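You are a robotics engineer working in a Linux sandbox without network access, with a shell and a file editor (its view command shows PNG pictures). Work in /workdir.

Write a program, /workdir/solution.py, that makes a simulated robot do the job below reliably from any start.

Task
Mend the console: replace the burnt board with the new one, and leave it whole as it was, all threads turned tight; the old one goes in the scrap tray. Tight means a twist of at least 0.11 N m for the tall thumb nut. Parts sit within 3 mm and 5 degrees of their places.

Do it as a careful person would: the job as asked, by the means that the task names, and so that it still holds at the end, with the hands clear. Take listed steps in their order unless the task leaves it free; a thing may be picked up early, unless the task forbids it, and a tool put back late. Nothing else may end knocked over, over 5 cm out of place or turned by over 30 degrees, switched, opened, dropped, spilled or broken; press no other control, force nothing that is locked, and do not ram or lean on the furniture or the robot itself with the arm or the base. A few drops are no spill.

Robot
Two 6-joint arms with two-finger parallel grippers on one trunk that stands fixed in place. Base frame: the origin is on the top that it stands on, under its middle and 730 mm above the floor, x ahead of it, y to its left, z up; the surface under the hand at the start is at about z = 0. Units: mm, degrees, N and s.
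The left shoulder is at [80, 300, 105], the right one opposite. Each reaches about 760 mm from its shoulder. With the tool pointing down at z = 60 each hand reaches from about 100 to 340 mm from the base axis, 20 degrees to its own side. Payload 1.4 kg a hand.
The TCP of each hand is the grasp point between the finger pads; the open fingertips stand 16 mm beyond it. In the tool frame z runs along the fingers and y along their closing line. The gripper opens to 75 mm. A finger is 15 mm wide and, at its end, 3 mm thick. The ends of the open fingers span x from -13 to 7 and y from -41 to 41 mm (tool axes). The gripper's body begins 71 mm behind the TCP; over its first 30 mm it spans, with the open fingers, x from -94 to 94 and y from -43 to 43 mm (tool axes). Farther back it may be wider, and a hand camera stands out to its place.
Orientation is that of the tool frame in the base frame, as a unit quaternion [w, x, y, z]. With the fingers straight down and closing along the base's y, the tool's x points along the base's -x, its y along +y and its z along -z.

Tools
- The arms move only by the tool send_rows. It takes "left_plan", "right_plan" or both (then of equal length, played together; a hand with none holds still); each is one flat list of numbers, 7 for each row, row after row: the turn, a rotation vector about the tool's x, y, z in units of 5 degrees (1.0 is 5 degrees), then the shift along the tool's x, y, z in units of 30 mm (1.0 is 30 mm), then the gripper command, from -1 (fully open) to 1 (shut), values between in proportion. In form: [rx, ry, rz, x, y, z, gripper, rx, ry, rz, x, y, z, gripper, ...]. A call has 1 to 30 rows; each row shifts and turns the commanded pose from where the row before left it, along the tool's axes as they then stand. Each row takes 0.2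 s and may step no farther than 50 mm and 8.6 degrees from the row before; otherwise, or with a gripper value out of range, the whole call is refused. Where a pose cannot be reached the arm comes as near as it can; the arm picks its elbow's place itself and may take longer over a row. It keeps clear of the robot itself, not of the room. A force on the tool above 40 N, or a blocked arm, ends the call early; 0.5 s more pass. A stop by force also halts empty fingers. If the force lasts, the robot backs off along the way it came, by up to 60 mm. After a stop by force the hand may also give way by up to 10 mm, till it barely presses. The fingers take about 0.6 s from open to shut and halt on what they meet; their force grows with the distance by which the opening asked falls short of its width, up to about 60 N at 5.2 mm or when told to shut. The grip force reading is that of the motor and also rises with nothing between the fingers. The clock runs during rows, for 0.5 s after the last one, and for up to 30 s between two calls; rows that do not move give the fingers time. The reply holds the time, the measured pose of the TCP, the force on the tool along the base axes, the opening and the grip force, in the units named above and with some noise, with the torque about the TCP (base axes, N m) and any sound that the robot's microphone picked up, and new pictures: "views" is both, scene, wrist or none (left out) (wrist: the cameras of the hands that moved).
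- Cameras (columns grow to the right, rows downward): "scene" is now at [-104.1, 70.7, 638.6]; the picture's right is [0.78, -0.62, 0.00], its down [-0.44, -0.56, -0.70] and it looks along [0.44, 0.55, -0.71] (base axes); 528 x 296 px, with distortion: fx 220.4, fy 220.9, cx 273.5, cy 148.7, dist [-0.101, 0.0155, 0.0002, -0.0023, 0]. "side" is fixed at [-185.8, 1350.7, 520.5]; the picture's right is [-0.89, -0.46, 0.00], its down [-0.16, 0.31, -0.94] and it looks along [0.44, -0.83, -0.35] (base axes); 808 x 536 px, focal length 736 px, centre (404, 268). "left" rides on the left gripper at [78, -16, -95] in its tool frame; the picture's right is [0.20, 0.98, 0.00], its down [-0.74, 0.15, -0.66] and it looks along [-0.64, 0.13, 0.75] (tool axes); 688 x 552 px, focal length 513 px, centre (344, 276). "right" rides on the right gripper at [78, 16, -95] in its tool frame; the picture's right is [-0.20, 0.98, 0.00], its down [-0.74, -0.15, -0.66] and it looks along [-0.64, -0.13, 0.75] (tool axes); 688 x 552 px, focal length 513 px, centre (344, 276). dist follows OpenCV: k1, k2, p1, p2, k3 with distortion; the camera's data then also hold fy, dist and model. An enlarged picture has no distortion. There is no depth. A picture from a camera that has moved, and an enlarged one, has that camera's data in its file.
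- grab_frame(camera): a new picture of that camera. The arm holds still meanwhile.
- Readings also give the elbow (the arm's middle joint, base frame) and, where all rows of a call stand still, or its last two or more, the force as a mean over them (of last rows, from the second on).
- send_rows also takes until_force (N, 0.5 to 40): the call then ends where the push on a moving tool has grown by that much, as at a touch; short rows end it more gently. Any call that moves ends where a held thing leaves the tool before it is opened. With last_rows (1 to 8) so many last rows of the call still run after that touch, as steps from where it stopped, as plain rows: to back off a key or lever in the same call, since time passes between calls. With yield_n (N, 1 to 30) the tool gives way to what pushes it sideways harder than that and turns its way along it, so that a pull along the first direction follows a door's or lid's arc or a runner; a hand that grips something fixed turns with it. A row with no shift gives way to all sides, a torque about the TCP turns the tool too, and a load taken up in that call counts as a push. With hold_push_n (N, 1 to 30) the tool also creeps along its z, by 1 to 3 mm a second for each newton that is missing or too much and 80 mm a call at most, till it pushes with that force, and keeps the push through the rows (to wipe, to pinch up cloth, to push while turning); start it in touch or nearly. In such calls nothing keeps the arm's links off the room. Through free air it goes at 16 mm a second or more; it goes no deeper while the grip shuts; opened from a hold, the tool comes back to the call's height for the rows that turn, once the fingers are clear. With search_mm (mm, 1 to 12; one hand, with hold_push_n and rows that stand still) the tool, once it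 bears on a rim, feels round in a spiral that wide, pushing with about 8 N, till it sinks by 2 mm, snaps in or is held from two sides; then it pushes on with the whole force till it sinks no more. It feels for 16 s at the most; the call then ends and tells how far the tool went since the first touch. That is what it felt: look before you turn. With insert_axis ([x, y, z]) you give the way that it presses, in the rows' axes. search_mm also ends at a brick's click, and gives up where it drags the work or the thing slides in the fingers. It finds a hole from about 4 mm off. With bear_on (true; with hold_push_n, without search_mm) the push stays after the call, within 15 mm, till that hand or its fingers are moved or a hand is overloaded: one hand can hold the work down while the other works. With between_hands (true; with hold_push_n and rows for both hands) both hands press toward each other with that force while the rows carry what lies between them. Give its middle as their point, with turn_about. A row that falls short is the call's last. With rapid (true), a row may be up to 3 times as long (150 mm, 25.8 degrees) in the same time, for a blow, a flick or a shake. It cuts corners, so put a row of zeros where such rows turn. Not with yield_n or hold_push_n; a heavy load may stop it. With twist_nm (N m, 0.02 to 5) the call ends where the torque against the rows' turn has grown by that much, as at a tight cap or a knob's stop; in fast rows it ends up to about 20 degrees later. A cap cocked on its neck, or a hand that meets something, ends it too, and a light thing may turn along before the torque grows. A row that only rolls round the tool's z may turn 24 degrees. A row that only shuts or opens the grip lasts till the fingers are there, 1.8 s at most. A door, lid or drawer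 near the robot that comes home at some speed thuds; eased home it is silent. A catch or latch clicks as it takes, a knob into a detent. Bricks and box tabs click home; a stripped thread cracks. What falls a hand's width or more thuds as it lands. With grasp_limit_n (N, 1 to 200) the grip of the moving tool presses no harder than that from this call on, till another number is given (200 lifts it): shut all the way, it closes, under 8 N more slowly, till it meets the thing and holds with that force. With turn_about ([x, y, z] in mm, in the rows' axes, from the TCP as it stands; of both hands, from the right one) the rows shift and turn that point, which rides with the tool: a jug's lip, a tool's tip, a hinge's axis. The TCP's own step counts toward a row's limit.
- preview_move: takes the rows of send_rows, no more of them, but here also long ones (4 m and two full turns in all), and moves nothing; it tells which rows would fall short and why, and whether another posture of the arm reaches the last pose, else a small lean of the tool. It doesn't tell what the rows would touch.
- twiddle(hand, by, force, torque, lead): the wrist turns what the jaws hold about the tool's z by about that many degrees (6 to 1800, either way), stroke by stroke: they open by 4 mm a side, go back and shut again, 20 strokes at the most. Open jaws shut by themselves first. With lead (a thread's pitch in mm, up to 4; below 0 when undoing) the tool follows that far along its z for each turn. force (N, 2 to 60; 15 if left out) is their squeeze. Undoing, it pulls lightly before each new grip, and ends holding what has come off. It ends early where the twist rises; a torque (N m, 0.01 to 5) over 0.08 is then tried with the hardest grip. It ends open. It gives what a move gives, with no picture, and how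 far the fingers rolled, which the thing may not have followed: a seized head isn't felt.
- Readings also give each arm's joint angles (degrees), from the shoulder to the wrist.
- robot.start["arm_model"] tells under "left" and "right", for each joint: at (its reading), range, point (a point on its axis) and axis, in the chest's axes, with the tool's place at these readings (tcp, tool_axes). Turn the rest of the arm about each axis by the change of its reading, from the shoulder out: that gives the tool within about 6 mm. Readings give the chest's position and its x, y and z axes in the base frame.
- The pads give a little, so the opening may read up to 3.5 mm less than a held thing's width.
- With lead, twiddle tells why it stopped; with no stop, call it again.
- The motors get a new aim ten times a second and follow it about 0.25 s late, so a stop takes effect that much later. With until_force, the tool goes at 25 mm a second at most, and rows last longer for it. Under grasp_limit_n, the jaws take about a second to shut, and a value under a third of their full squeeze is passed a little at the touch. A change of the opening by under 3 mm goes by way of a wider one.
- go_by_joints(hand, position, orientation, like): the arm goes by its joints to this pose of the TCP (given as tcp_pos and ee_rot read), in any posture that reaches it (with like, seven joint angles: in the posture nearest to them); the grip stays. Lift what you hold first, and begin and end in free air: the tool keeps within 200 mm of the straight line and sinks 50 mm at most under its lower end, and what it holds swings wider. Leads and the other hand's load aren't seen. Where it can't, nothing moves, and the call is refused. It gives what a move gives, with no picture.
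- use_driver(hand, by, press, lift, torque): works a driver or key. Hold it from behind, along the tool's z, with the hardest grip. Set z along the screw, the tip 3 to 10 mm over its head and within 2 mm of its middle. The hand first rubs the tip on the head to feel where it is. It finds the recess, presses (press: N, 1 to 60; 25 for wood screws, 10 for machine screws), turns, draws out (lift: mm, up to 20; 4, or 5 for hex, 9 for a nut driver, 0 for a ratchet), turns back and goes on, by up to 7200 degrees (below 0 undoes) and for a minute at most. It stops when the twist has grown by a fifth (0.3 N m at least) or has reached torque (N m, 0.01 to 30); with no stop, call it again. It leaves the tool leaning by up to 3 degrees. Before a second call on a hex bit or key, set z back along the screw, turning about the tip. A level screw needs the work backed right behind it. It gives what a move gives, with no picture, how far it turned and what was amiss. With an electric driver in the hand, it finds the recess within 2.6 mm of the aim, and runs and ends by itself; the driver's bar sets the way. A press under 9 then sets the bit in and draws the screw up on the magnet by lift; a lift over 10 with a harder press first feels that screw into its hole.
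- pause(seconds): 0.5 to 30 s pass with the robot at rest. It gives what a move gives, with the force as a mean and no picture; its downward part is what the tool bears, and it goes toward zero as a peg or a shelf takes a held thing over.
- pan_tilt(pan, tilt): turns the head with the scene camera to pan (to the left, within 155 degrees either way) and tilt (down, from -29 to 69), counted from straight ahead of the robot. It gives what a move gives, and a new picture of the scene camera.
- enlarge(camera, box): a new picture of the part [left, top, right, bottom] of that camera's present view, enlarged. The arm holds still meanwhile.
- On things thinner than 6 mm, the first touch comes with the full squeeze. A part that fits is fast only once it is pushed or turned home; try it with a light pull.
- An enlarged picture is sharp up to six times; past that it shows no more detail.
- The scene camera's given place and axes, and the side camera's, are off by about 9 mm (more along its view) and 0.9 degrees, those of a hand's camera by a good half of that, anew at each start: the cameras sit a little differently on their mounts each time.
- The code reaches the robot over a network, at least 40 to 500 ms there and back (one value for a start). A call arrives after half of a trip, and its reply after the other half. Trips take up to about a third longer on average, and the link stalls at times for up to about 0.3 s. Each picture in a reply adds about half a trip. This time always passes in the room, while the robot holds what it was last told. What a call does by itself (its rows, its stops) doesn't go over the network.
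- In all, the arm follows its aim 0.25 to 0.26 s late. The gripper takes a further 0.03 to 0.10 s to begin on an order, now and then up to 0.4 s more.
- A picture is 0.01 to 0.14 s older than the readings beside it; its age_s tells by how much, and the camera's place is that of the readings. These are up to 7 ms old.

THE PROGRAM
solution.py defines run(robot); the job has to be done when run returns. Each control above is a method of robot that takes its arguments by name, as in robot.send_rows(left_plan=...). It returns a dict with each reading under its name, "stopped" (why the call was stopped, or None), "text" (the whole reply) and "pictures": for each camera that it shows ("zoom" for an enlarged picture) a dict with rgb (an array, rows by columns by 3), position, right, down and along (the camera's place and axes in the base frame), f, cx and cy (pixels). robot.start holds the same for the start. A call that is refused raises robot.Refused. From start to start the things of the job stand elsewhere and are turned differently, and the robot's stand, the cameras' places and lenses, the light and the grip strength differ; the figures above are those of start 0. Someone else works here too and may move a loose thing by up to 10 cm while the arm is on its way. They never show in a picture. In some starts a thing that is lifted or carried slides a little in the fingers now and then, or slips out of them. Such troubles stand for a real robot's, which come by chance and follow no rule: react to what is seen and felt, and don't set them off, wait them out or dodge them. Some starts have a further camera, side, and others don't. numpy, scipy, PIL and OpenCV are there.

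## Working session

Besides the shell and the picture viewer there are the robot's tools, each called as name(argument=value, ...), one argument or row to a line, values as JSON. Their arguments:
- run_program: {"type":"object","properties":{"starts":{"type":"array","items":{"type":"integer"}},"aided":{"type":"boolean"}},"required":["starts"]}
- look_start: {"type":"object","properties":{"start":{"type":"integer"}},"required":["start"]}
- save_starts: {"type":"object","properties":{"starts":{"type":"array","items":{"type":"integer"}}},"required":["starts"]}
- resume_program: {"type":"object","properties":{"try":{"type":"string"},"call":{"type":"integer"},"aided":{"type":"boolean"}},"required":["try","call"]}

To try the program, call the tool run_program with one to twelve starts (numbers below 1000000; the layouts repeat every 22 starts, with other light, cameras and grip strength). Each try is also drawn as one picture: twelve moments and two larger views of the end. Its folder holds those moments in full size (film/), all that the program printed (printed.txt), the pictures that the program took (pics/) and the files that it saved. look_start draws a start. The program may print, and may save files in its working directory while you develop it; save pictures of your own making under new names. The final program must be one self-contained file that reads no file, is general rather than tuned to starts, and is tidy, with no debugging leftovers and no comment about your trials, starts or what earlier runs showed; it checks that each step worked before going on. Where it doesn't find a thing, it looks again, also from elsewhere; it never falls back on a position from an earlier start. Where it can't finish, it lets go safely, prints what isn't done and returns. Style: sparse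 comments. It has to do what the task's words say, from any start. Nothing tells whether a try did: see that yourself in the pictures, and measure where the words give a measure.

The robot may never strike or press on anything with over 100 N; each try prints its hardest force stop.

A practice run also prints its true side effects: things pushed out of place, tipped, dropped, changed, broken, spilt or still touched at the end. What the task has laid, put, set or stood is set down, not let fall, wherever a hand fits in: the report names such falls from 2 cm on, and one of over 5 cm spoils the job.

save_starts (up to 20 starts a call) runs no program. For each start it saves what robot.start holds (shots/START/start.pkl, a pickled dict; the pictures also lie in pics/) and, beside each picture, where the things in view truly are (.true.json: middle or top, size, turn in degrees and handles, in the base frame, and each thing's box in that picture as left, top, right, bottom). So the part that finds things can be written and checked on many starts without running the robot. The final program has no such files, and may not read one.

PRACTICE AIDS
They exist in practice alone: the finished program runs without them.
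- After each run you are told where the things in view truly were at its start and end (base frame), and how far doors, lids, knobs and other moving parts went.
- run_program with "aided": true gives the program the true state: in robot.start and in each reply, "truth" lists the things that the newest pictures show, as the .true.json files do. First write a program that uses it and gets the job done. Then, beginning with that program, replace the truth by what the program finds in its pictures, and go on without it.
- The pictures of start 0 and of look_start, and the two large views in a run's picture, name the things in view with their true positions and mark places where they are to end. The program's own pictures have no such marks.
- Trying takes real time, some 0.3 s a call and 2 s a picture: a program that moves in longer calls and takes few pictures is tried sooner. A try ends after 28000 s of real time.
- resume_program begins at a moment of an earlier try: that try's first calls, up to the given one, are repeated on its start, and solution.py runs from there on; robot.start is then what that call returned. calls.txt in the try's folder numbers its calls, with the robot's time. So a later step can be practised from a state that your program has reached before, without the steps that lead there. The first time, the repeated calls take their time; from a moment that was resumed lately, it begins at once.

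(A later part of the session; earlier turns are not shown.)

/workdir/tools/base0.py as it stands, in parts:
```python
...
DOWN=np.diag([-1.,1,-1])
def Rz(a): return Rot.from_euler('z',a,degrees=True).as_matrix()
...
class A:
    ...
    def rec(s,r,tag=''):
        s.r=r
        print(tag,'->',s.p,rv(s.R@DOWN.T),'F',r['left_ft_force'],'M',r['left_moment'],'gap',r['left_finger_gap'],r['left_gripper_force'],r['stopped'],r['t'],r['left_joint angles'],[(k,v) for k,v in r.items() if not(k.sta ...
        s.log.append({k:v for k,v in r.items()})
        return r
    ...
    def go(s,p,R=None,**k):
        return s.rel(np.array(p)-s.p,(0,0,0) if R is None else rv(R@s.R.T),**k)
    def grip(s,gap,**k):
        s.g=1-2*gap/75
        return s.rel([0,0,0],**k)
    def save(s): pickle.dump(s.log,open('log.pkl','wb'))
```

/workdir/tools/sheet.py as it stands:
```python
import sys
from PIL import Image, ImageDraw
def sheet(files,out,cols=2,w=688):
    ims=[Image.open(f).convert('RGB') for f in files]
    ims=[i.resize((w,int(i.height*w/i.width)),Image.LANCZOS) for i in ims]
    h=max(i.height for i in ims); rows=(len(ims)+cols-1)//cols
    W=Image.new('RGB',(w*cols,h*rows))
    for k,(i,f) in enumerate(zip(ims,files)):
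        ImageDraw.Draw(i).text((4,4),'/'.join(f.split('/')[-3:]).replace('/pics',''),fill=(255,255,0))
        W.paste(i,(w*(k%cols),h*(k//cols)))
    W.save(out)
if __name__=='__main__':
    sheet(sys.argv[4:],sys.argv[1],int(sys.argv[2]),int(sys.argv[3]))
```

run_program(
  starts=[0],
  aided=true,
)

```text
start 0: the program ran to its end; ended at 62 s after 35 calls; force stops 0; side effects: none; picture: runs/005_start0/film.png
truly, at the start (base frame, mm): console base middle [401.0, 313.0, 21.0], turned -91.0 degrees; new board middle [389.0, 117.0, 14.0], turned -124.0 degrees; top shell middle [401.0, 313.0, 47.0], turned -91.0 degrees; game cartridge middle [425.0, 312.0, 57.0], turned -91.0 degrees; scrap tray top [267.0, 598.0, 10.0], turned -91.0 degrees; project mat middle [342.0, 361.0, 6.0], turned -91.0 degrees; orange t-shirt middle [436.0, -117.0, 32.0], its own corners (two of the hem, then the upper outer ends) [[440.0, -196.0, 1.0], [432.0, -124.0, 1.0], [534.0, -68.0, 1.0], [359.0, -172.0, 1.0]], the middle of its top edge [458.0, -33.0, 5.0], 20% lying open; console leaflet middle [625.0, 384.0, 133.0], turned -89.0 degrees; scrap tray middle [267.0, 598.0, 17.0], turned -91.0 degrees; project mat middle [395.0, 280.0, -247.0], turned -90.0 degrees
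truly, at the end (base frame, mm): console base middle [401.0, 313.0, 21.0], turned -91.0 degrees; new board middle [389.0, 117.0, 14.0], turned -124.0 degrees; tall thumb nut middle [373.0, 331.0, 33.0], turned -91.0 degrees; top shell middle [233.0, 168.0, 23.0], turned -90.0 degrees; game cartridge middle [399.0, 450.0, 45.0], turned -92.0 degrees; burnt board middle [373.0, 351.0, 28.0], turned -91.0 degrees; scrap tray top [267.0, 598.0, 10.0], turned -91.0 degrees; project mat middle [342.0, 361.0, 6.0], turned -91.0 degrees; orange t-shirt middle [436.0, -117.0, 32.0], its own corners (two of the hem, then the upper outer ends) [[440.0, -196.0, 1.0], [432.0, -124.0, 1.0], [534.0, -68.0, 1.0], [359.0, -172.0, 1.0]], the middle of its top edge [458.0, -33.0, 5.0], 20% lying open; console leaflet middle [625.0, 384.0, 133.0], turned -89.0 degrees; scrap tray middle [267.0, 598.0, 17.0], turned -91.0 degrees; project mat middle [395.0, 280.0, -247.0], turned -90.0 degrees
le base', 'centre': [401.0, 313.0, 21.0], 'size': [190.0, 136.0, 29.0], 'yaw': -91.0, 'tilt': 0, 'foot_top_z': [6.0, 35.0]}
    {'name': 'new board', 'centre': [389.0, 117.0, 14.0], 'size': [60.0, 40.0, 16.0], 'yaw': -124.0, 'tilt': 0, 'foot_top_z': [6.0, 22.0]}
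    {'name': 'tall thumb nut', 'centre': [373.0, 331.0, 33.0], 'size': [18.0, 18.0, 22.0], 'yaw': -91.0, 'tilt': 0, 'foot_top_z': [22.0, 44.0]}
    {'name': 'top shell', 'centre': [233.0, 168.0, 23.0], 'size': [190.0, 136.0, 34.0], 'yaw': -90.0, 'tilt': 0, 'foot_top_z': [6.0, 40.0]}
    {'name': 'game cartridge', 'centre': [399.0, 450.0, 45.0], 'size': [76.0, 14.0, 78.0], 'yaw': -92.0, 'tilt': 0, 'foot_top_z': [6.0, 84.0]}
    {'name': 'burnt board', 'centre': [373.0, 351.0, 28.0], 'size': [60.0, 40.0, 16.0], 'yaw': -91.0, 'tilt': 0, 'foot_top_z': [20.0, 36.0]}
    {'name': 'scrap tray', 'top': [267.0, 598.0, 10.0], 'size': [122.0, 92.0], 'yaw': -91.0}
    {'name': 'orange t-shirt', 'centre': [436.0, -117.0, 32.0], 'corners': [[480.0, -18.0, 2.0], [336.0, -188.0, 4.0], [385.0, -218.0, 4.0], [553.0, -70.0, 8.0]], 'top_z': 111.0, 'own_corners': [[440.0, -196.0, 1.0], [432.0, -124.0, 1.0], [534.0, -68.0, 1.0], [359.0, -172.0, 1.0]], 'lies_open': 0.2, 'neck': [458.0, -33.0, 5.0]}
    {'name': 'project mat', 'centre': [342.0, 361.0, 6.0], 'size': [720.0, 320.0, 12.0], 'yaw': -91.0, 'tilt': 0, 'foot_top_z': [0.0, 12.0]}
    {'name': 'project mat', 'centre': [395.0, 280.0, -247.0], 'size': [720.0, 320.0, 15.0], 'yaw': -90.0, 'tilt': 0, 'foot_top_z': [-255.0, -240.0]}
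    {'name': 'console leaflet', 'centre': [625.0, 384.0, 133.0], 'size': [420.0, 193.0, 265.0], 'yaw': -89.0, 'tilt': 0, 'foot_top_z': [0.0, 265.0]}
    {'name': 'scrap tray', 'centre': [267.0, 598.0, 17.0], 'size': [130.0, 100.0, 22.0], 'yaw': -91.0, 'tilt': 0, 'foot_top_z': [6.0, 28.0]}
rel [ 0.5 -3.6 79.5] -> [265.9 149.2 122.4] [-0.8 -0.6 89.3] F [0.5, -0.7, -1.1] M [0.02, -0.02, 0.01] gap 74.8 0.0 None 56.0 [27.6, -9.5, 0.0, 114.0, 74.7, 90.3, 117.0] []
rel [134.1 163.8 -12.4] -> [358.6 261.4 117.1] [-0.3 10.4 27.1] F [-3.7, -1.2, -2.1] M [0.0, -0.05, 0.04] gap 74.8 0.0 None 58.5 [1.7, 23.7, 0.0, 80.2, 85.9, 87.0, 28.6] [('left hand out of reach, approached as far as the arm can', 'row 9 (row 9: joint 4 at its end (1 is at the shoulder); short by 8.0 mm and 3.0 degrees)')]
rel [41.4 51.6 22.9] -> [397.8 312.8 136.7] [ 1.3  2.9 84.1] F [3.2, 0.9, 2.0] M [0.0, 0.01, 0.01] gap 74.8 0.1 None 61.4 [-9.6, 19.3, 0.0, 79.6, 83.9, 89.5, 74.6] []
```

```bash
cd /workdir; grep -v "^    " runs/005_start0/printed.txt | cut -c1-170 ; P=runs/005_start0/pics; ls $P/*.png | tr '\n' ' '; python3 tools/sheet.py view/a.png 2 688 $(ls $P/*_left.png | tail -2) $(ls $P/*_zoom.png | tail -2)
```

```text
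rel [ 2.7  5.9 20.9] -> [403.6 295.4 142.4] [-0.6 -2.5  0.1] F [-3.0, -0.7, -0.8] M [0.0, -0.05, 0.02] gap 75.0 0.0 None 0.9 [0.4, 24.1, 0.0, 71.0, 82.4, 89.4, 0.6] []
rel [ 21.4  16.6 -14.4] -> [421.4 313.8 119.5] [ 2.7  3.  87.6] F [3.9, -0.4, 0.7] M [0.0, 0.03, -0.02] gap 75.0 0.1 None 4.6 [-8.9, 24.9, 0.0, 75.6, 83.2, 90.4, 78.9] []
rel [0. 0. 0.] -> [421.5 314.  119.4] [ 2.7  2.9 87.9] F [3.9, 0.4, 0.6] M [-0.03, 0.01, -0.02] gap 39.9 0.2 None 5.7 [-8.8, 24.8, 0.0, 75.7, 83.0, 90.5, 79.2] []
rel [  3.5  -2.  -33.4] -> [424.3 314.   85.1] [ 0.5 -0.1 89.1] F [4.1, 0.4, 0.8] M [0.0, 0.04, -0.03] gap 39.9 0.2 None 7.9 [-8.9, 22.2, 0.0, 87.0, 71.1, 90.4, 80.3] []
rel [0. 0. 0.] -> [426.4 314.3  85.3] [ 0.1 -0.5 89.5] F [2.9, -0.3, -0.5] M [0.03, -0.07, 0.05] gap 13.4 37.3 None 11.0 [-8.9, 21.9, 0.0, 87.3, 70.4, 90.3, 80.6] []
rel [0. 0. 4.] -> [425.7 314.3  85.5] [ 0.1 -0.5 89.5] F [1.7, -0.4, -2.5] M [-0.01, -0.1, 0.04] gap 13.4 36.9 None 12.2 [-8.9, 21.9, 0.0, 87.3, 70.5, 90.3, 80.7] []
rel [0. 0. 4.] -> [425.3 314.3  85.7] [ 0.3 -0.4 89.6] F [0.5, -1.4, -4.7] M [-0.01, -0.19, 0.04] gap 13.4 37.9 None 13.3 [-8.9, 21.9, 0.0, 87.3, 70.7, 90.3, 80.7] []
rel [0. 0. 4.] -> [425.2 314.1  85.9] [ 0.3 -0.4 89.6] F [-2.4, -0.7, -7.7] M [-0.06, -0.19, 0.02] gap 13.4 37.7 None 14.5 [-8.9, 21.8, 0.0, 87.3, 70.7, 90.3, 80.7] []
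rel [0. 0. 4.] -> [425.1 313.9  88.3] [ 0.3 -0.4 89.7] F [-1.5, -0.7, -8.3] M [-0.05, -0.12, 0.02] gap 13.4 37.7 None 15.6 [-8.9, 21.8, 0.0, 86.7, 71.3, 90.3, 80.9] []
rel [-0.1 -1.9 57.7] -> [424.9 313.9 150.4] [-1.8 -2.9 89.5] F [-0.2, -0.9, -2.0] M [0.03, 0.0, 0.02] gap 13.4 37.1 None 18.3 [-8.9, 19.3, 0.0, 76.1, 81.6, 90.2, 80.7] [(
rel [-24.9 146.1 -10.4] -> [402.3 461.2 152.3] [-1.5 -2.9 90.3] F [-3.4, -2.0, -3.7] M [0.0, -0.06, 0.07] gap 13.4 36.9 None 20.5 [-31.2, 27.1, 0.0, 64.6, 85.5, 89.4, 59.
rel [ -2.3  -1.2 -57.3] -> [396.1 459.2 102.3] [-0.5  0.8 88.2] F [1.1, -0.7, 1.3] M [0.02, 0.0, 0.01] gap 13.4 37.1 None 22.2 [-31.3, 28.0, 0.0, 74.9, 77.6, 89.3, 56.8] 
rel [  0.   0. -30.] -> [396.7 458.1  74.3] [-0.6  0.6 88.1] F [0.2, 0.4, 1.2] M [-0.02, 0.0, 0.03] gap 13.4 37.1 None 24.9 [-31.2, 28.2, 0.0, 80.9, 71.3, 89.3, 56.8] []
rel [0. 0. 0.] -> [397.5 458.4  74. ] [-0.6  0.5 88.1] F [-0.1, 0.8, 1.4] M [-0.02, -0.02, 0.03] gap 45.4 0.1 None 26.6 [-31.1, 28.2, 0.0, 81.0, 71.1, 89.3, 56.9] []
rel [ 2.5  1.6 56. ] -> [404.7 461.7 125.1] [-1.  -1.8 87.9] F [-3.6, -0.9, -0.4] M [0.02, -0.04, -0.03] gap 45.4 0.0 None 28.0 [-30.9, 28.0, 0.0, 69.4, 80.6, 89.5, 57.0]
rel [  20.3 -149.7   -5.1] -> [420.3 308.3 112.9] [ 2.   3.9 88.3] F [3.2, 0.5, 1.6] M [-0.05, -0.01, -0.03] gap 45.4 0.0 None 30.0 [-8.5, 24.7, 0.0, 77.6, 81.8, 89.4, 79
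rel [0. 0. 0.] -> [420.4 307.8 112.8] [ 2.2  4.1 88.6] F [2.6, 0.3, 0.7] M [0.0, 0.02, -0.06] gap 55.4 0.1 None 31.2 [-8.4, 24.7, 0.0, 77.6, 81.8, 89.4, 80.2] []
rel [  4.6   4.2 -40.8] -> [425.1 310.5  71.9] [-0.3  0.5 89.1] F [2.8, 0.2, 0.9] M [-0.05, 0.03, -0.04] gap 55.4 0.0 None 33.6 [-8.7, 22.6, 0.0, 89.6, 68.1, 89.5, 80.4] 
rel [0. 0. 0.] -> [425.8 310.6  71.9] [-0.4  0.4 89.2] F [3.9, -1.0, 0.1] M [-0.03, 0.11, -0.02] gap 31.5 59.7 None 35.8 [-8.7, 22.5, 0.0, 89.7, 67.9, 89.5, 80.5] []
rel [0. 0. 4.] -> [425.4 310.2  72. ] [-0.4  0.4 89.2] F [2.3, -0.6, -2.7] M [-0.1, -0.12, 0.02] gap 31.5 60.2 None 37.4 [-8.6, 22.5, 0.0, 89.7, 68.0, 89.5, 80.6] []
rel [0. 0. 4.] -> [424.9 309.5  72.3] [-0.3  0.5 89.1] F [1.0, -0.8, -5.3] M [-0.15, -0.26, 0.03] gap 31.5 60.1 None 38.5 [-8.6, 22.5, 0.0, 89.7, 68.1, 89.5, 80.6] []
rel [0. 0. 4.] -> [424.3 310.1  75.1] [-0.3  0.4 89.2] F [-0.2, -0.3, -2.1] M [-0.04, -0.03, 0.02] gap 31.5 60.4 None 39.6 [-8.6, 22.1, 0.0, 89.6, 68.4, 89.6, 80.6] [('he
rel [0. 0. 4.] -> [423.2 310.3  78.5] [ 0.1  0.5 89.2] F [0.1, -0.2, -2.3] M [-0.01, -0.05, -0.04] gap 31.5 59.7 None 40.8 [-8.6, 22.1, 0.0, 88.7, 69.7, 89.8, 80.6] []
rel [ 1.8  1.7 56.5] -> [427.  311.7 141.1] [-0.5 -0.5 89.4] F [-0.8, 0.6, -3.0] M [-0.04, -0.06, -0.02] gap 31.5 59.8 None 43.5 [-8.7, 21.9, 0.0, 74.8, 82.6, 89.9, 80.6]
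rel [-167.  -121.7   -6.1] -> [263.3 192.2 140.3] [-0.5 -0.9 88.2] F [0.7, 0.1, 0.0] M [-0.05, -0.08, 0.0] gap 31.5 60.4 None 46.9 [17.7, -13.3, 0.0, 112.8, 79.7, 90.4, 1
rel [ -3.3 -42.2 -70.3] -> [259.5 152.8  74.9] [-0.5 -0.5 89.4] F [0.3, 1.1, -0.8] M [-0.02, 0.02, -0.05] gap 31.5 59.9 None 49.2 [27.5, -9.8, 0.0, 124.9, 64.3, 90.3, 116
rel [  0.   0. -36.] -> [259.4 153.5  50.5] [-0.6 -0.6 89.6] F [1.1, 0.5, 1.5] M [0.12, -0.13, 0.04] gap 31.5 59.9 stopped in row 12 (left hand): the force on the tool ch
rel [0. 0. 0.] -> [259.5 153.6  50.5] [-0.6 -0.6 89.7] F [0.1, 0.8, 0.2] M [0.01, 0.02, 0.0] gap 74.8 0.0 None 54.4 [27.4, -8.6, 0.0, 129.8, 58.1, 90.4, 117.1] []
rel [ 0.5 -3.6 79.5] -> [265.9 149.2 122.4] [-0.8 -0.6 89.3] F [0.5, -0.7, -1.1] M [0.02, -0.02, 0.01] gap 74.8 0.0 None 56.0 [27.6, -9.5, 0.0, 114.0, 74.7, 90.3, 117.0] 
rel [134.1 163.8 -12.4] -> [358.6 261.4 117.1] [-0.3 10.4 27.1] F [-3.7, -1.2, -2.1] M [0.0, -0.05, 0.04] gap 74.8 0.0 None 58.5 [1.7, 23.7, 0.0, 80.2, 85.9, 87.0, 28.6] 
rel [41.4 51.6 22.9] -> [397.8 312.8 136.7] [ 1.3  2.9 84.1] F [3.2, 0.9, 2.0] M [0.0, 0.01, 0.01] gap 74.8 0.1 None 61.4 [-9.6, 19.3, 0.0, 79.6, 83.9, 89.5, 74.6] []
runs/005_start0/pics/000_left.png runs/005_start0/pics/000_right.png runs/005_start0/pics/000_scene.png runs/005_start0/pics/000_side.png runs/005_start0/pics/006_left.png runs/005_start0/pics/012_left.png runs/005_start0/pics/014_zoom.png runs/005_start0/pics/017_left.png runs/005_start0/pics/019_left.png runs/005_start0/pics/019_scene.png runs/005_start0/pics/021_left.png runs/005_start0/pics/023_left.png runs/005_start0/pics/025_left.png runs/005_start0/pics/026_zoom.png runs/005_start0/pics/032_left.png runs/005_start0/pics/033_zoom.png runs/005_start0/pics/037_left.png runs/005_start0/pics/039_left.png runs/005_start0/pics/039_scene.png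 runs/005_start0/pics/041_left.png runs/005_start0/pics/041_scene.png runs/005_start0/pics/042_zoom.png runs/005_start0/pics/043_left.png 
```

View /workdir/view/a.png

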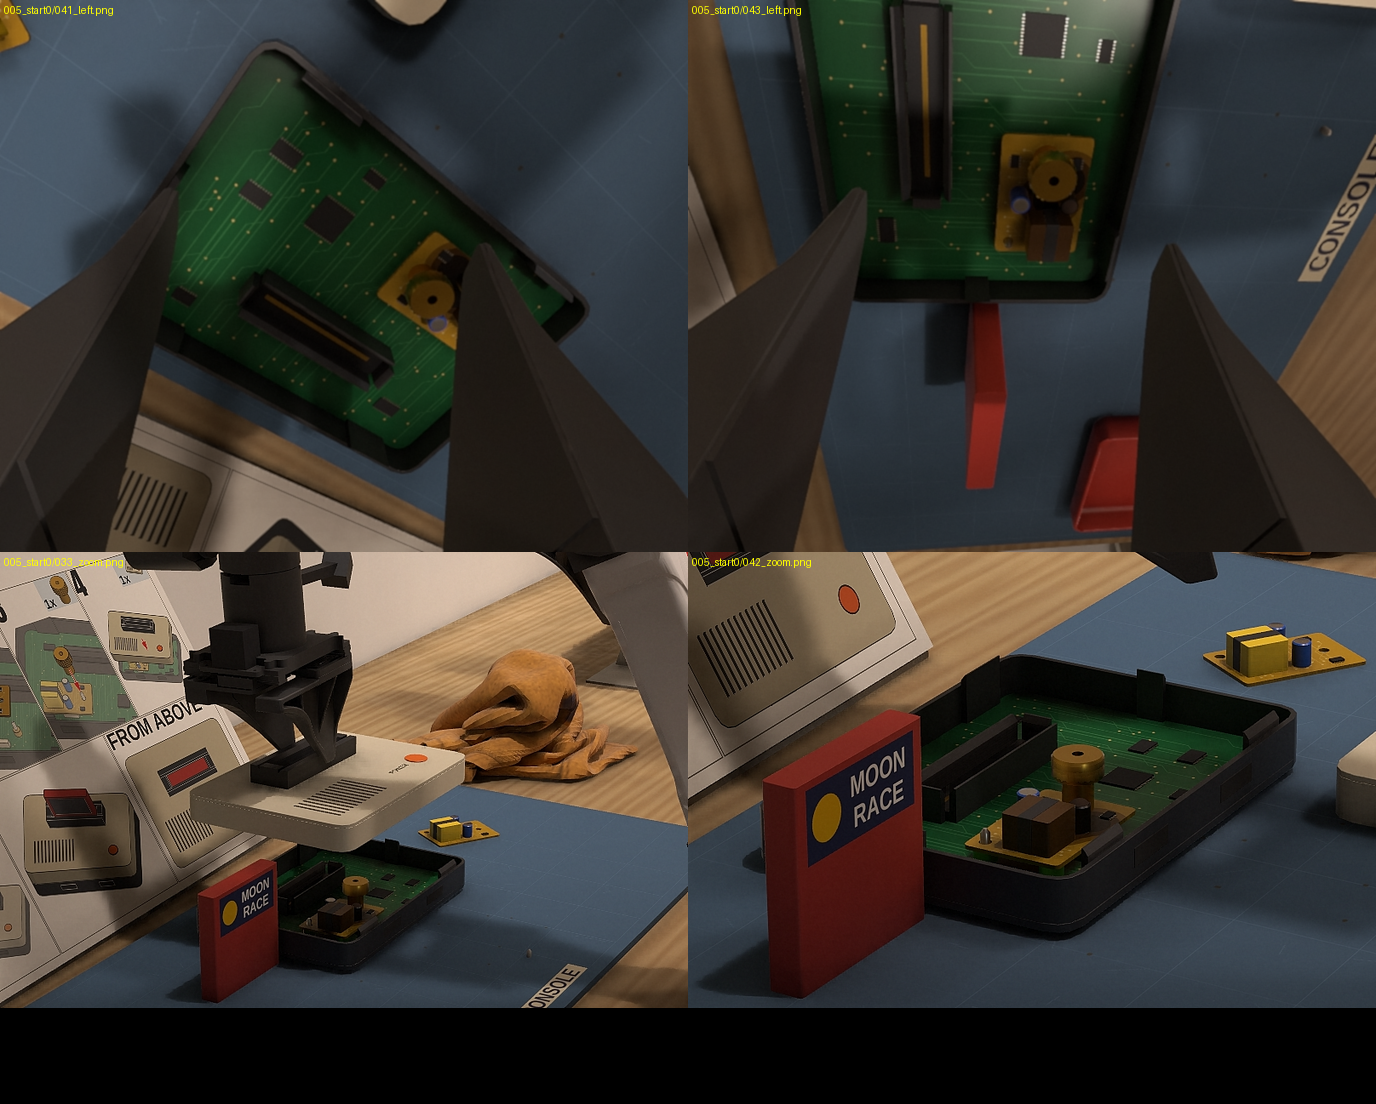

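```bash
cd /workdir; grep -n "heard\|he" runs/005_start0/printed.txt | grep -v "^.*name" | cut -c150-400 | head; cp tools/base0.py solution.py; cat >> solution.py <<'E'
def tr(a,*names):
    for t in a.r.get('truth',[]):
        if not names or t['name'] in names: print('   ',{k:v for k,v in t.items() if k!='box'})
def run(robot):
    a=A(robot)
    R=Rz(89)@DOWN
    for p,RR in [([385,340,100],R),([373,400,85],R),([373,280,85],Rz(-91)@DOWN),([373,335,85],Rz(-91)@DOWN),([400,345,80],DOWN),([350,335,100],DOWN),([373,331,75],R)]:
        a.go(p,RR,still=2); a.go(p,RR,still=2,views='wrist')
    a.grip(30,views='wrist')
    a.go([373,331,54],R,step=5,still=3,views='wrist')
    robot.enlarge(camera='side',box=[320,250,450,340])
    a.grip(0,still=3,views='wrist',grasp_limit_n=15)
    robot.enlarge(camera='side',box=[320,250,450,340])
    r=a.rec(robot.twiddle(hand='left',by=-720,force=20,lead=-1)); print(r['text'])
    robot.enlarge(camera='side',box=[320,250,450,340]); a.r=robot.grab_frame(camera='left'); tr(a,'tall thumb nut','console base'); print(a.r['text'])
    a.save()
E
```

```text
.1, 81.6, 90.2, 80.7] [('heard', 'pop')]
 68.4, 89.6, 80.6] [('heard', 'pop')]
the force on the tool changed by as much as was asked; the commanded pose now lies on the row's line, as far along as the tool got 52.6 [27.5, -8.6, 0.0, 129.7, 58.1, 90.4, 117.1] [('stopped in row 12 (left hand)', "the force on the tool changed by as
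80.2, 85.9, 87.0, 28.6] [('left hand out of reach, approached as far as the arm can', 'row 9 (row 9: joint 4 at its end (1 is at the shoulder); short by 8.0 mm and 3.0 degrees)')]
```

resume_program(
  try="005_start0",
  call=35,
  aided=true,
)

```text
start 0: the program ran to its end; ended at 101 s after 22 calls; force stops 0; side effects: console nut is still touched; picture: runs/006_start0/film.png
truly, at the start (base frame, mm): console base middle [401.0, 313.0, 21.0], turned -91.0 degrees; new board middle [389.0, 117.0, 14.0], turned -124.0 degrees; top shell middle [401.0, 313.0, 47.0], turned -91.0 degrees; game cartridge middle [425.0, 312.0, 57.0], turned -91.0 degrees; scrap tray top [267.0, 598.0, 10.0], turned -91.0 degrees; project mat middle [342.0, 361.0, 6.0], turned -91.0 degrees; orange t-shirt middle [436.0, -117.0, 32.0], its own corners (two of the hem, then the upper outer ends) [[440.0, -196.0, 1.0], [432.0, -124.0, 1.0], [534.0, -68.0, 1.0], [359.0, -172.0, 1.0]], the middle of its top edge [458.0, -33.0, 5.0], 20% lying open; console leaflet middle [625.0, 384.0, 133.0], turned -89.0 degrees; scrap tray middle [267.0, 598.0, 17.0], turned -91.0 degrees; project mat middle [395.0, 280.0, -247.0], turned -90.0 degrees
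truly, at the end (base frame, mm): console base middle [401.0, 313.0, 21.0], turned -91.0 degrees; new board middle [389.0, 117.0, 14.0], turned -124.0 degrees; tall thumb nut middle [373.0, 331.0, 33.0], turned -91.0 degrees; top shell middle [233.0, 168.0, 23.0], turned -90.0 degrees; game cartridge middle [399.0, 450.0, 45.0], turned -92.0 degrees; burnt board middle [373.0, 351.0, 28.0], turned -91.0 degrees; scrap tray top [267.0, 598.0, 10.0], turned -91.0 degrees; project mat middle [342.0, 361.0, 6.0], turned -91.0 degrees; orange t-shirt middle [436.0, -117.0, 32.0], its own corners (two of the hem, then the upper outer ends) [[440.0, -196.0, 1.0], [432.0, -124.0, 1.0], [534.0, -68.0, 1.0], [359.0, -172.0, 1.0]], the middle of its top edge [458.0, -33.0, 5.0], 20% lying open; console leaflet middle [625.0, 384.0, 133.0], turned -89.0 degrees; scrap tray middle [267.0, 598.0, 17.0], turned -91.0 degrees; project mat middle [395.0, 280.0, -247.0], turned -90.0 degrees
7, 0.6] M [0.02, 0.02, -0.03] gap 74.8 0.1 None 84.4 [-6.3, 15.9, 0.0, 92.7, 71.8, 89.9, -5.8] []
rel [-6.  -2.   2.2] -> [350.2 335.3  97.6] [-0.1  0.8  0.3] F [3.6, 0.7, 0.3] M [-0.04, -0.03, -0.03] gap 74.8 0.0 None 85.7 [-6.1, 15.0, 0.0, 94.0, 71.9, 89.9, -5.7] []
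rel [ 22.8  -4.3 -22.6] -> [369.1 328.6  75.3] [ 0.4  0.8 88.2] F [3.1, 0.8, -0.3] M [-0.01, 0.04, -0.01] gap 74.8 0.0 None 89.3 [-13.2, 11.9, 0.0, 102.9, 66.0, 89.9, 75.0] []
rel [ 3.9  2.4 -0.3] -> [372.5 329.6  75.1] [ 0.  0. 89.] F [2.8, 1.1, 0.6] M [0.0, -0.01, -0.04] gap 74.8 0.1 None 90.7 [-13.2, 11.9, 0.0, 102.9, 65.2, 90.0, 75.9] []
rel [0. 0. 0.] -> [372.8 330.2  75.2] [-0.1 -0.1 89.4] F [2.7, 0.4, 0.4] M [-0.03, 0.02, -0.01] gap 29.6 0.2 None 91.9 [-13.4, 11.7, 0.0, 103.1, 65.0, 89.9, 75.9] []
rel [  0.2   0.8 -21.2] -> [374.3 331.5  61.6] [-0.8 -1.1 89.3] F [-0.1, -0.6, 0.7] M [-0.02, 0.01, 0.0] gap 29.6 0.1 None 94.3 [-13.5, 11.8, 0.0, 106.1, 60.9, 89.9, 75.8] []
rel [0. 0. 0.] -> [375.1 331.7  60.1] [-1.  -1.3 89.3] F [1.0, -0.1, 0.8] M [0.0, 0.06, -0.05] gap 0.0 30.9 None 98.0 [-13.6, 11.8, 0.0, 106.5, 60.2, 89.8, 75.8] []
 -> [375.1 331.7  60.1] [-1.  -1.3 89.3] F [1.0, 0.2, 1.2] M [0.05, 0.02, -0.02] gap 0.0 30.6 the jaws are shut, and hold nothing 100.7 [-13.6, 11.8, 0.0, 106.5, 60.2, 89.8, 75.8] [('fingers rolled', 0.0), ('strokes', 0)]
t: 100.7
left_tcp_pos: [375.1, 331.7, 60.1]
left_ee_rot: [0.01, -0.703, 0.711, -0.008]
left_ft_force: [1.0, 0.2, 1.2]
left_mean force: [1.15, -0.05, 1.53]
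left_moment: [0.05, 0.02, -0.02]
left_finger_gap: 0.0
left_gripper_force: 30.6
left_joint angles: [-13.6, 11.8, 0.0, 106.5, 60.2, 89.8, 75.8]
left_elbow: [132.0, 317.0, 363.1]
right_tcp_pos: [399.4, -294.7, 126.8]
right_ee_rot: [-0.01, 0.003, 1.0, 0.006]
right_ft_force: [0.6, 1.0, -0.4]
right_mean force: [-0.11, 0.04, -0.03]
right_moment: [-0.01, -0.03, -0.01]
right_finger_gap: 75.0
right_gripper_force: 0.1
right_joint angles: [0.5, 26.3, 0.0, 71.9, 83.0, 89.3, 0.7]
right_elbow: [196.8, -299.1, 342.0]
chest position: [0.0, -0.0, 104.8]
chest axes: [[1.0, 0.0, 0.0], [0.0, 1.0, 0.0], [0.0, 0.0, 1.0]]
head pan, tilt: [51.7, 45.2]
fingers rolled: 0.0
strokes: 0
stopped: the jaws are shut, and hold nothing
    {'name': 'console base', 'centre': [401.0, 313.0, 21.0], 'size': [190.0, 136.0, 29.0], 'yaw': -91.0, 'tilt': 0, 'foot_top_z': [6.0, 35.0]}
    {'name': 'tall thumb nut', 'centre': [373.0, 331.0, 33.0], 'size': [18.0, 18.0, 22.0], 'yaw': -91.0, 'tilt': 0, 'foot_top_z': [22.0, 44.0]}
taken
```

```bash
cd /workdir; P=runs/006_start0/pics; ls $P/*.png | tr '\n' ' '; python3 tools/sheet.py view/a.png 2 688 $(ls $P/*_left.png | tail -12 | head -6); python3 tools/sheet.py view/b.png 2 688 $(ls $P/*_left.png | tail -4|head -3) $(ls $P/*_zoom.png | tail -1)
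```

```text
runs/006_start0/pics/045_left.png runs/006_start0/pics/048_left.png runs/006_start0/pics/050_left.png runs/006_start0/pics/054_left.png runs/006_start0/pics/056_left.png runs/006_start0/pics/059_left.png runs/006_start0/pics/061_left.png runs/006_start0/pics/064_left.png runs/006_start0/pics/065_left.png runs/006_start0/pics/066_left.png runs/006_start0/pics/068_zoom.png runs/006_start0/pics/069_left.png runs/006_start0/pics/070_zoom.png runs/006_start0/pics/073_zoom.png runs/006_start0/pics/074_left.png 
```

View /workdir/view/a.png

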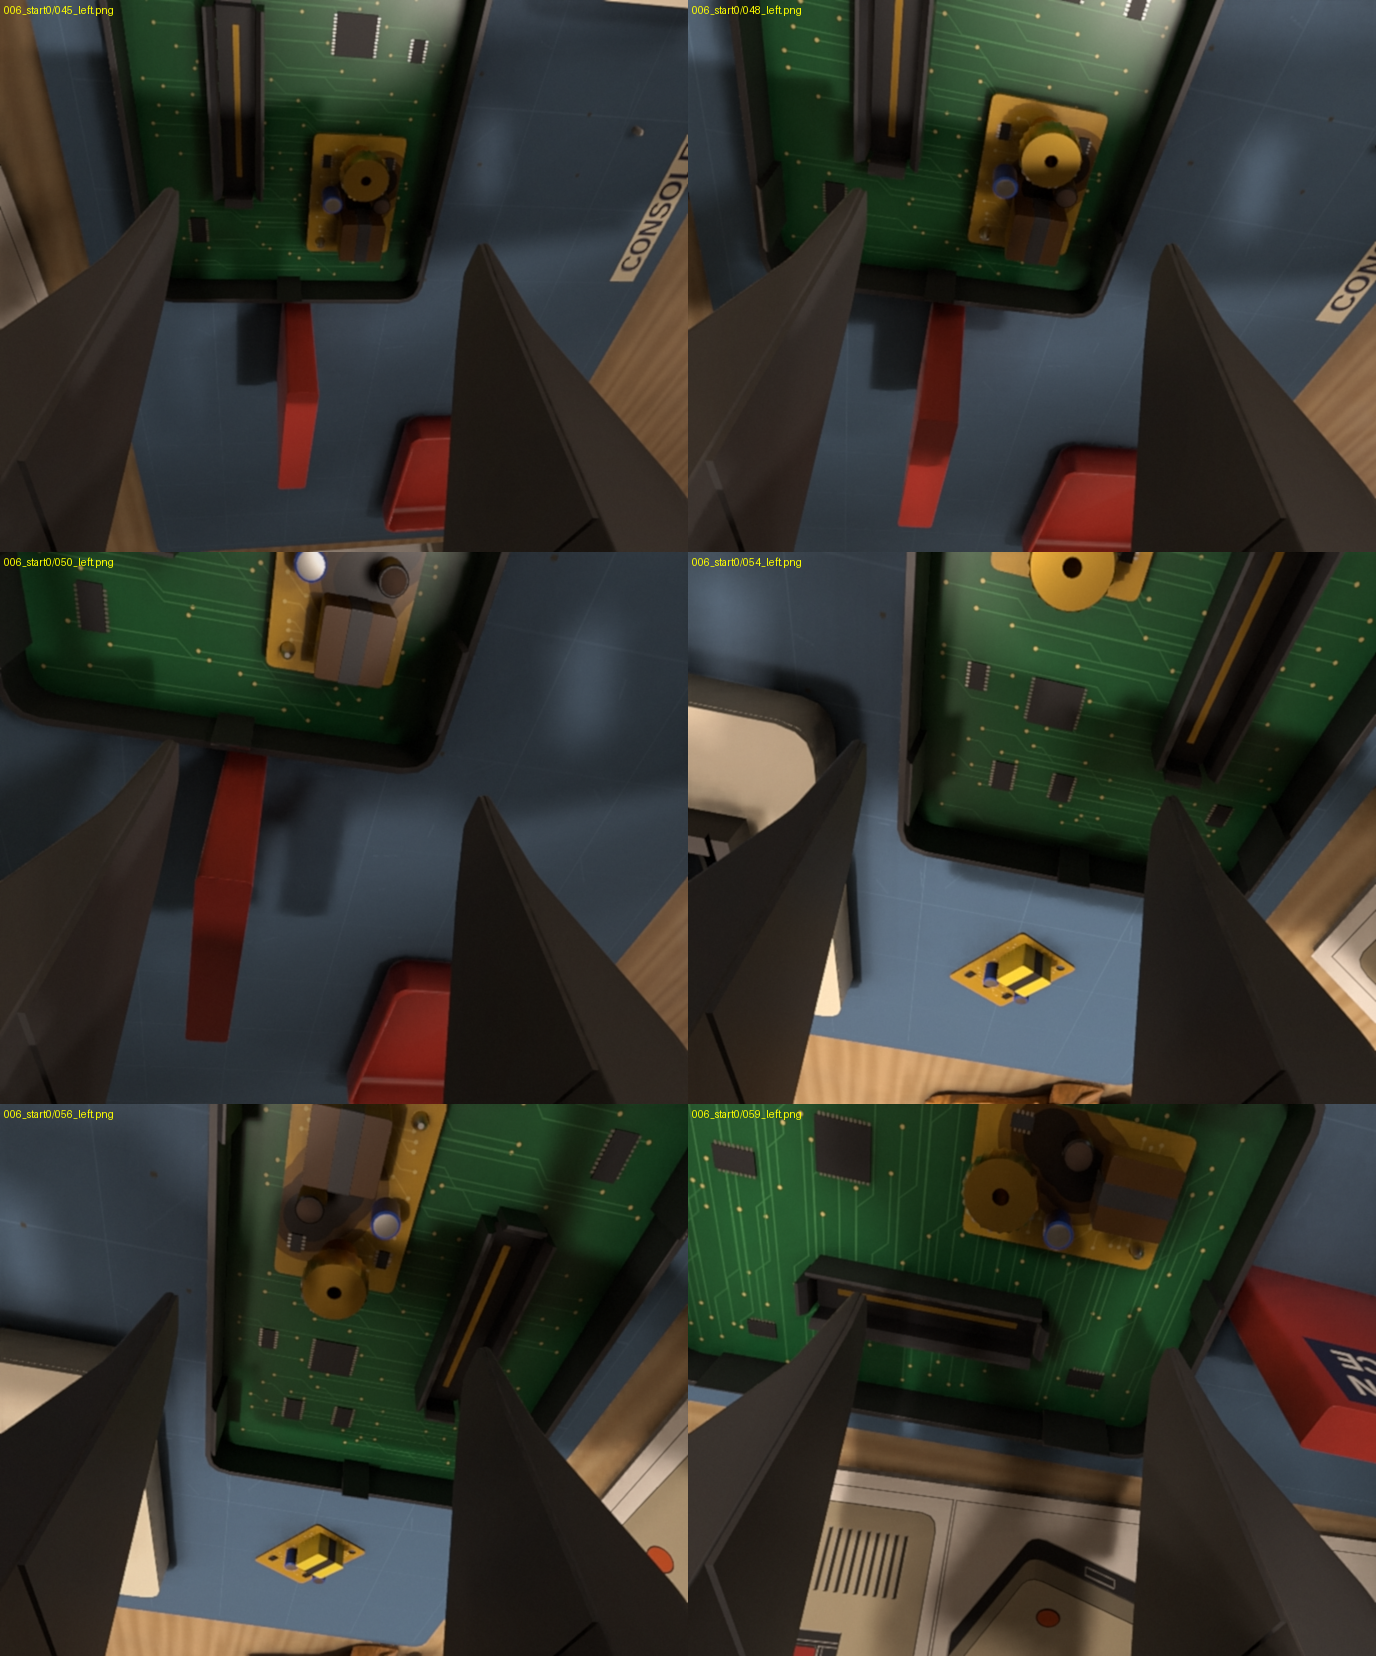

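View /workdir/view/b.png

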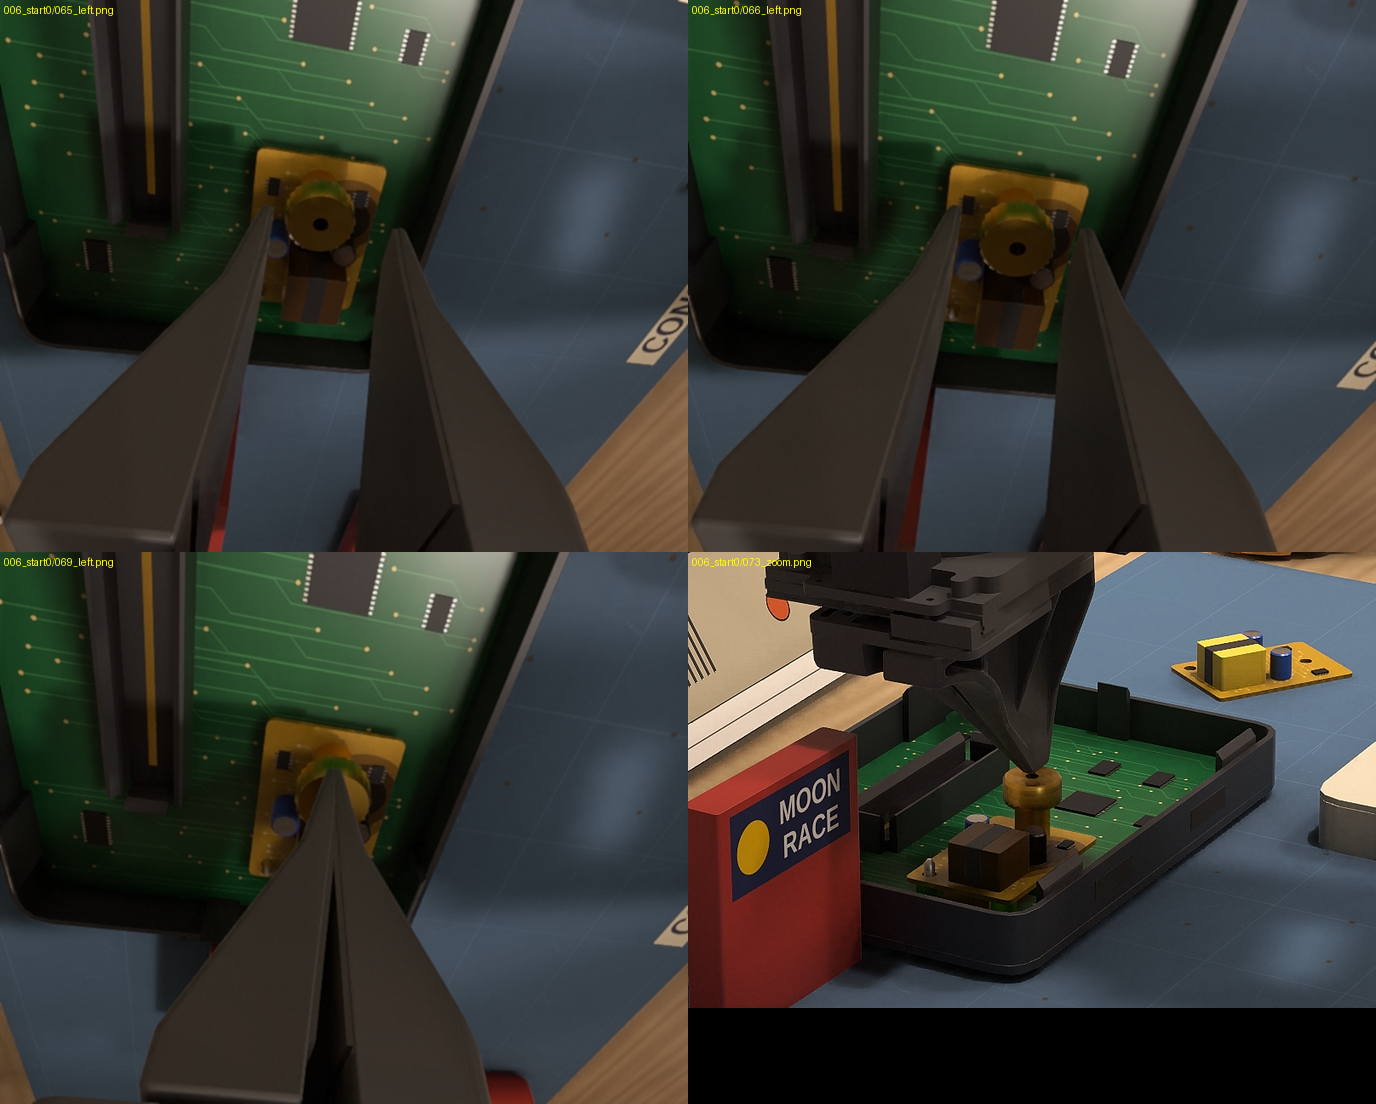

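```bash
cd /workdir; tail -3 runs/006_start0/calls.txt; cp tools/base0.py solution.py; cat >> solution.py <<'E'
def tr(a,*names):
    for t in a.r.get('truth',[]):
        if not names or t['name'] in names: print('   ',{k:v for k,v in t.items() if k!='box'})
def run(robot):
    a=A(robot)
    R=Rz(89)@DOWN
    a.grip(28)
    for i in range(6):
        if a.p[2]<53.5: break
        a.go([374,331,52],R,still=1)
    a.grip(0,still=3,views='wrist',grasp_limit_n=20)
    robot.enlarge(camera='side',box=[320,250,450,340])
    for i in range(5):
        r=a.rec(robot.twiddle(hand='left',by=-720,force=20,lead=-1))
        robot.enlarge(camera='side',box=[320,250,450,340]); a.r=robot.grab_frame(camera='left'); tr(a,'tall thumb nut','console base'); a.r=r
        if r['left_finger_gap']<19: break
    a.save()
E
```

```text
55 100.7 s twiddle
56 100.9 s enlarge
57 101.2 s grab_frame
```

resume_program(
  try="006_start0",
  call=54,
  aided=true,
)

```text
start 0: the program ran to its end; ended at 132 s after 8 calls; force stops 0; side effects: none; picture: runs/007_start0/film.png
truly, at the start (base frame, mm): console base middle [401.0, 313.0, 21.0], turned -91.0 degrees; new board middle [389.0, 117.0, 14.0], turned -124.0 degrees; top shell middle [401.0, 313.0, 47.0], turned -91.0 degrees; game cartridge middle [425.0, 312.0, 57.0], turned -91.0 degrees; scrap tray top [267.0, 598.0, 10.0], turned -91.0 degrees; project mat middle [342.0, 361.0, 6.0], turned -91.0 degrees; orange t-shirt middle [436.0, -117.0, 32.0], its own corners (two of the hem, then the upper outer ends) [[440.0, -196.0, 1.0], [432.0, -124.0, 1.0], [534.0, -68.0, 1.0], [359.0, -172.0, 1.0]], the middle of its top edge [458.0, -33.0, 5.0], 20% lying open; console leaflet middle [625.0, 384.0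, 133.0], turned -89.0 degrees; scrap tray middle [267.0, 598.0, 17.0], turned -91.0 degrees; project mat middle [395.0, 280.0, -247.0], turned -90.0 degrees
truly, at the end (base frame, mm): console base middle [401.0, 313.0, 21.0], turned -91.0 degrees; new board middle [389.0, 117.0, 14.0], turned -124.0 degrees; tall thumb nut middle [373.0, 331.0, 33.0], turned -91.0 degrees; top shell middle [233.0, 168.0, 23.0], turned -90.0 degrees; game cartridge middle [399.0, 450.0, 45.0], turned -92.0 degrees; burnt board middle [373.0, 351.0, 28.0], turned -91.0 degrees; scrap tray top [267.0, 598.0, 10.0], turned -91.0 degrees; project mat middle [342.0, 361.0, 6.0], turned -91.0 degrees; orange t-shirt middle [436.0, -117.0, 32.0], its own corners (two of the hem, then the upper outer ends) [[440.0, -196.0, 1.0], [432.0, -124.0, 1.0], [534.0, -68.0, 1.0], [359.0, -172.0, 1.0]], the middle of its top edge [458.0, -33.0, 5.0], 20% lying open; console leaflet middle [625.0, 384.0, 133.0], turned -89.0 degrees; project mat middle [395.0, 280.0, -247.0], turned -90.0 degrees; scrap tray middle [267.0, 598.0, 17.0], turned -91.0 degrees
rel [0. 0. 0.] -> [372.5 331.8  60.3] [-0.6 -0.8 89.3] F [0.7, -0.7, 0.0] M [0.02, 0.03, 0.0] gap 27.9 0.1 None 99.6 [-13.7, 11.7, 0.0, 106.5, 60.9, 89.9, 75.7] []
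rel [ 1.5 -0.8 -8.3] -> [374.7 331.8  56. ] [-0.6 -0.9 89.3] F [0.8, 0.2, 0.3] M [-0.01, 0.02, 0.01] gap 27.9 0.2 None 100.7 [-13.6, 12.5, 0.0, 106.6, 60.0, 89.9, 75.7] []
rel [-0.7 -0.8 -4. ] -> [374.6 331.1  52. ] [-0.3 -0.4 89.2] F [-0.6, -0.2, 0.9] M [0.02, 0.01, 0.0] gap 27.9 0.1 None 101.8 [-13.5, 13.2, 0.0, 106.6, 59.8, 89.9, 75.8] []
rel [0. 0. 0.] -> [373.4 331.1  50.1] [ 0.1  0.3 89.2] F [-2.2, -0.3, 2.1] M [0.0, -0.12, 0.03] gap 18.3 16.9 None 104.1 [-13.5, 13.5, 0.0, 106.6, 60.1, 90.0, 75.7] []
 -> [377.9 314.5  49.7] [ -1.    0.1 -84.7] F [0.3, 0.2, 0.5] M [0.01, 0.03, 0.0] gap 0.0 14.0 the grip shut on nothing 131.0 [4.9, 13.9, 0.0, 106.1, 60.5, 89.4, -79.8] [('fingers rolled', 0.0), ('strokes', 0)]
    {'name': 'console base', 'centre': [401.0, 313.0, 21.0], 'size': [190.0, 136.0, 29.0], 'yaw': -91.0, 'tilt': 0, 'foot_top_z': [6.0, 35.0]}
    {'name': 'tall thumb nut', 'centre': [373.0, 331.0, 33.0], 'size': [18.0, 18.0, 22.0], 'yaw': -91.0, 'tilt': 0, 'foot_top_z': [22.0, 44.0]}
```

```bash
cd /workdir; P=runs/007_start0/pics; ls $P/*.png runs/007_start0/film | tr '\n' ' '; python3 tools/sheet.py view/a.png 2 600 $(ls $P/*.png | tail -4); python3 -c "
import pickle
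L=pickle.load(open('runs/007_start0/log.pkl','rb')); print(L[-1]['text'][-300:])"
```

```text
runs/007_start0/pics/071_zoom.png runs/007_start0/pics/076_left.png runs/007_start0/pics/077_zoom.png runs/007_start0/pics/080_zoom.png runs/007_start0/pics/081_left.png  runs/007_start0/film: 00_59s.png 01_64s.png 02_64s.png 03_73s.png 04_81s.png 05_89s.png 06_89s.png 07_94s.png 08_100s.png 09_131s.png 10_131s.png 11_132s.png _force: 0.0
right_joint angles: [0.5, 26.3, 0.0, 71.9, 82.9, 89.3, 0.7]
right_elbow: [196.8, -299.1, 342.0]
chest position: [0.0, -0.0, 104.8]
chest axes: [[1.0, 0.0, 0.0], [0.0, 1.0, 0.0], [0.0, 0.0, 1.0]]
head pan, tilt: [51.7, 45.2]
fingers rolled: 0.0
strokes: 0
stopped: the grip shut on nothing
```

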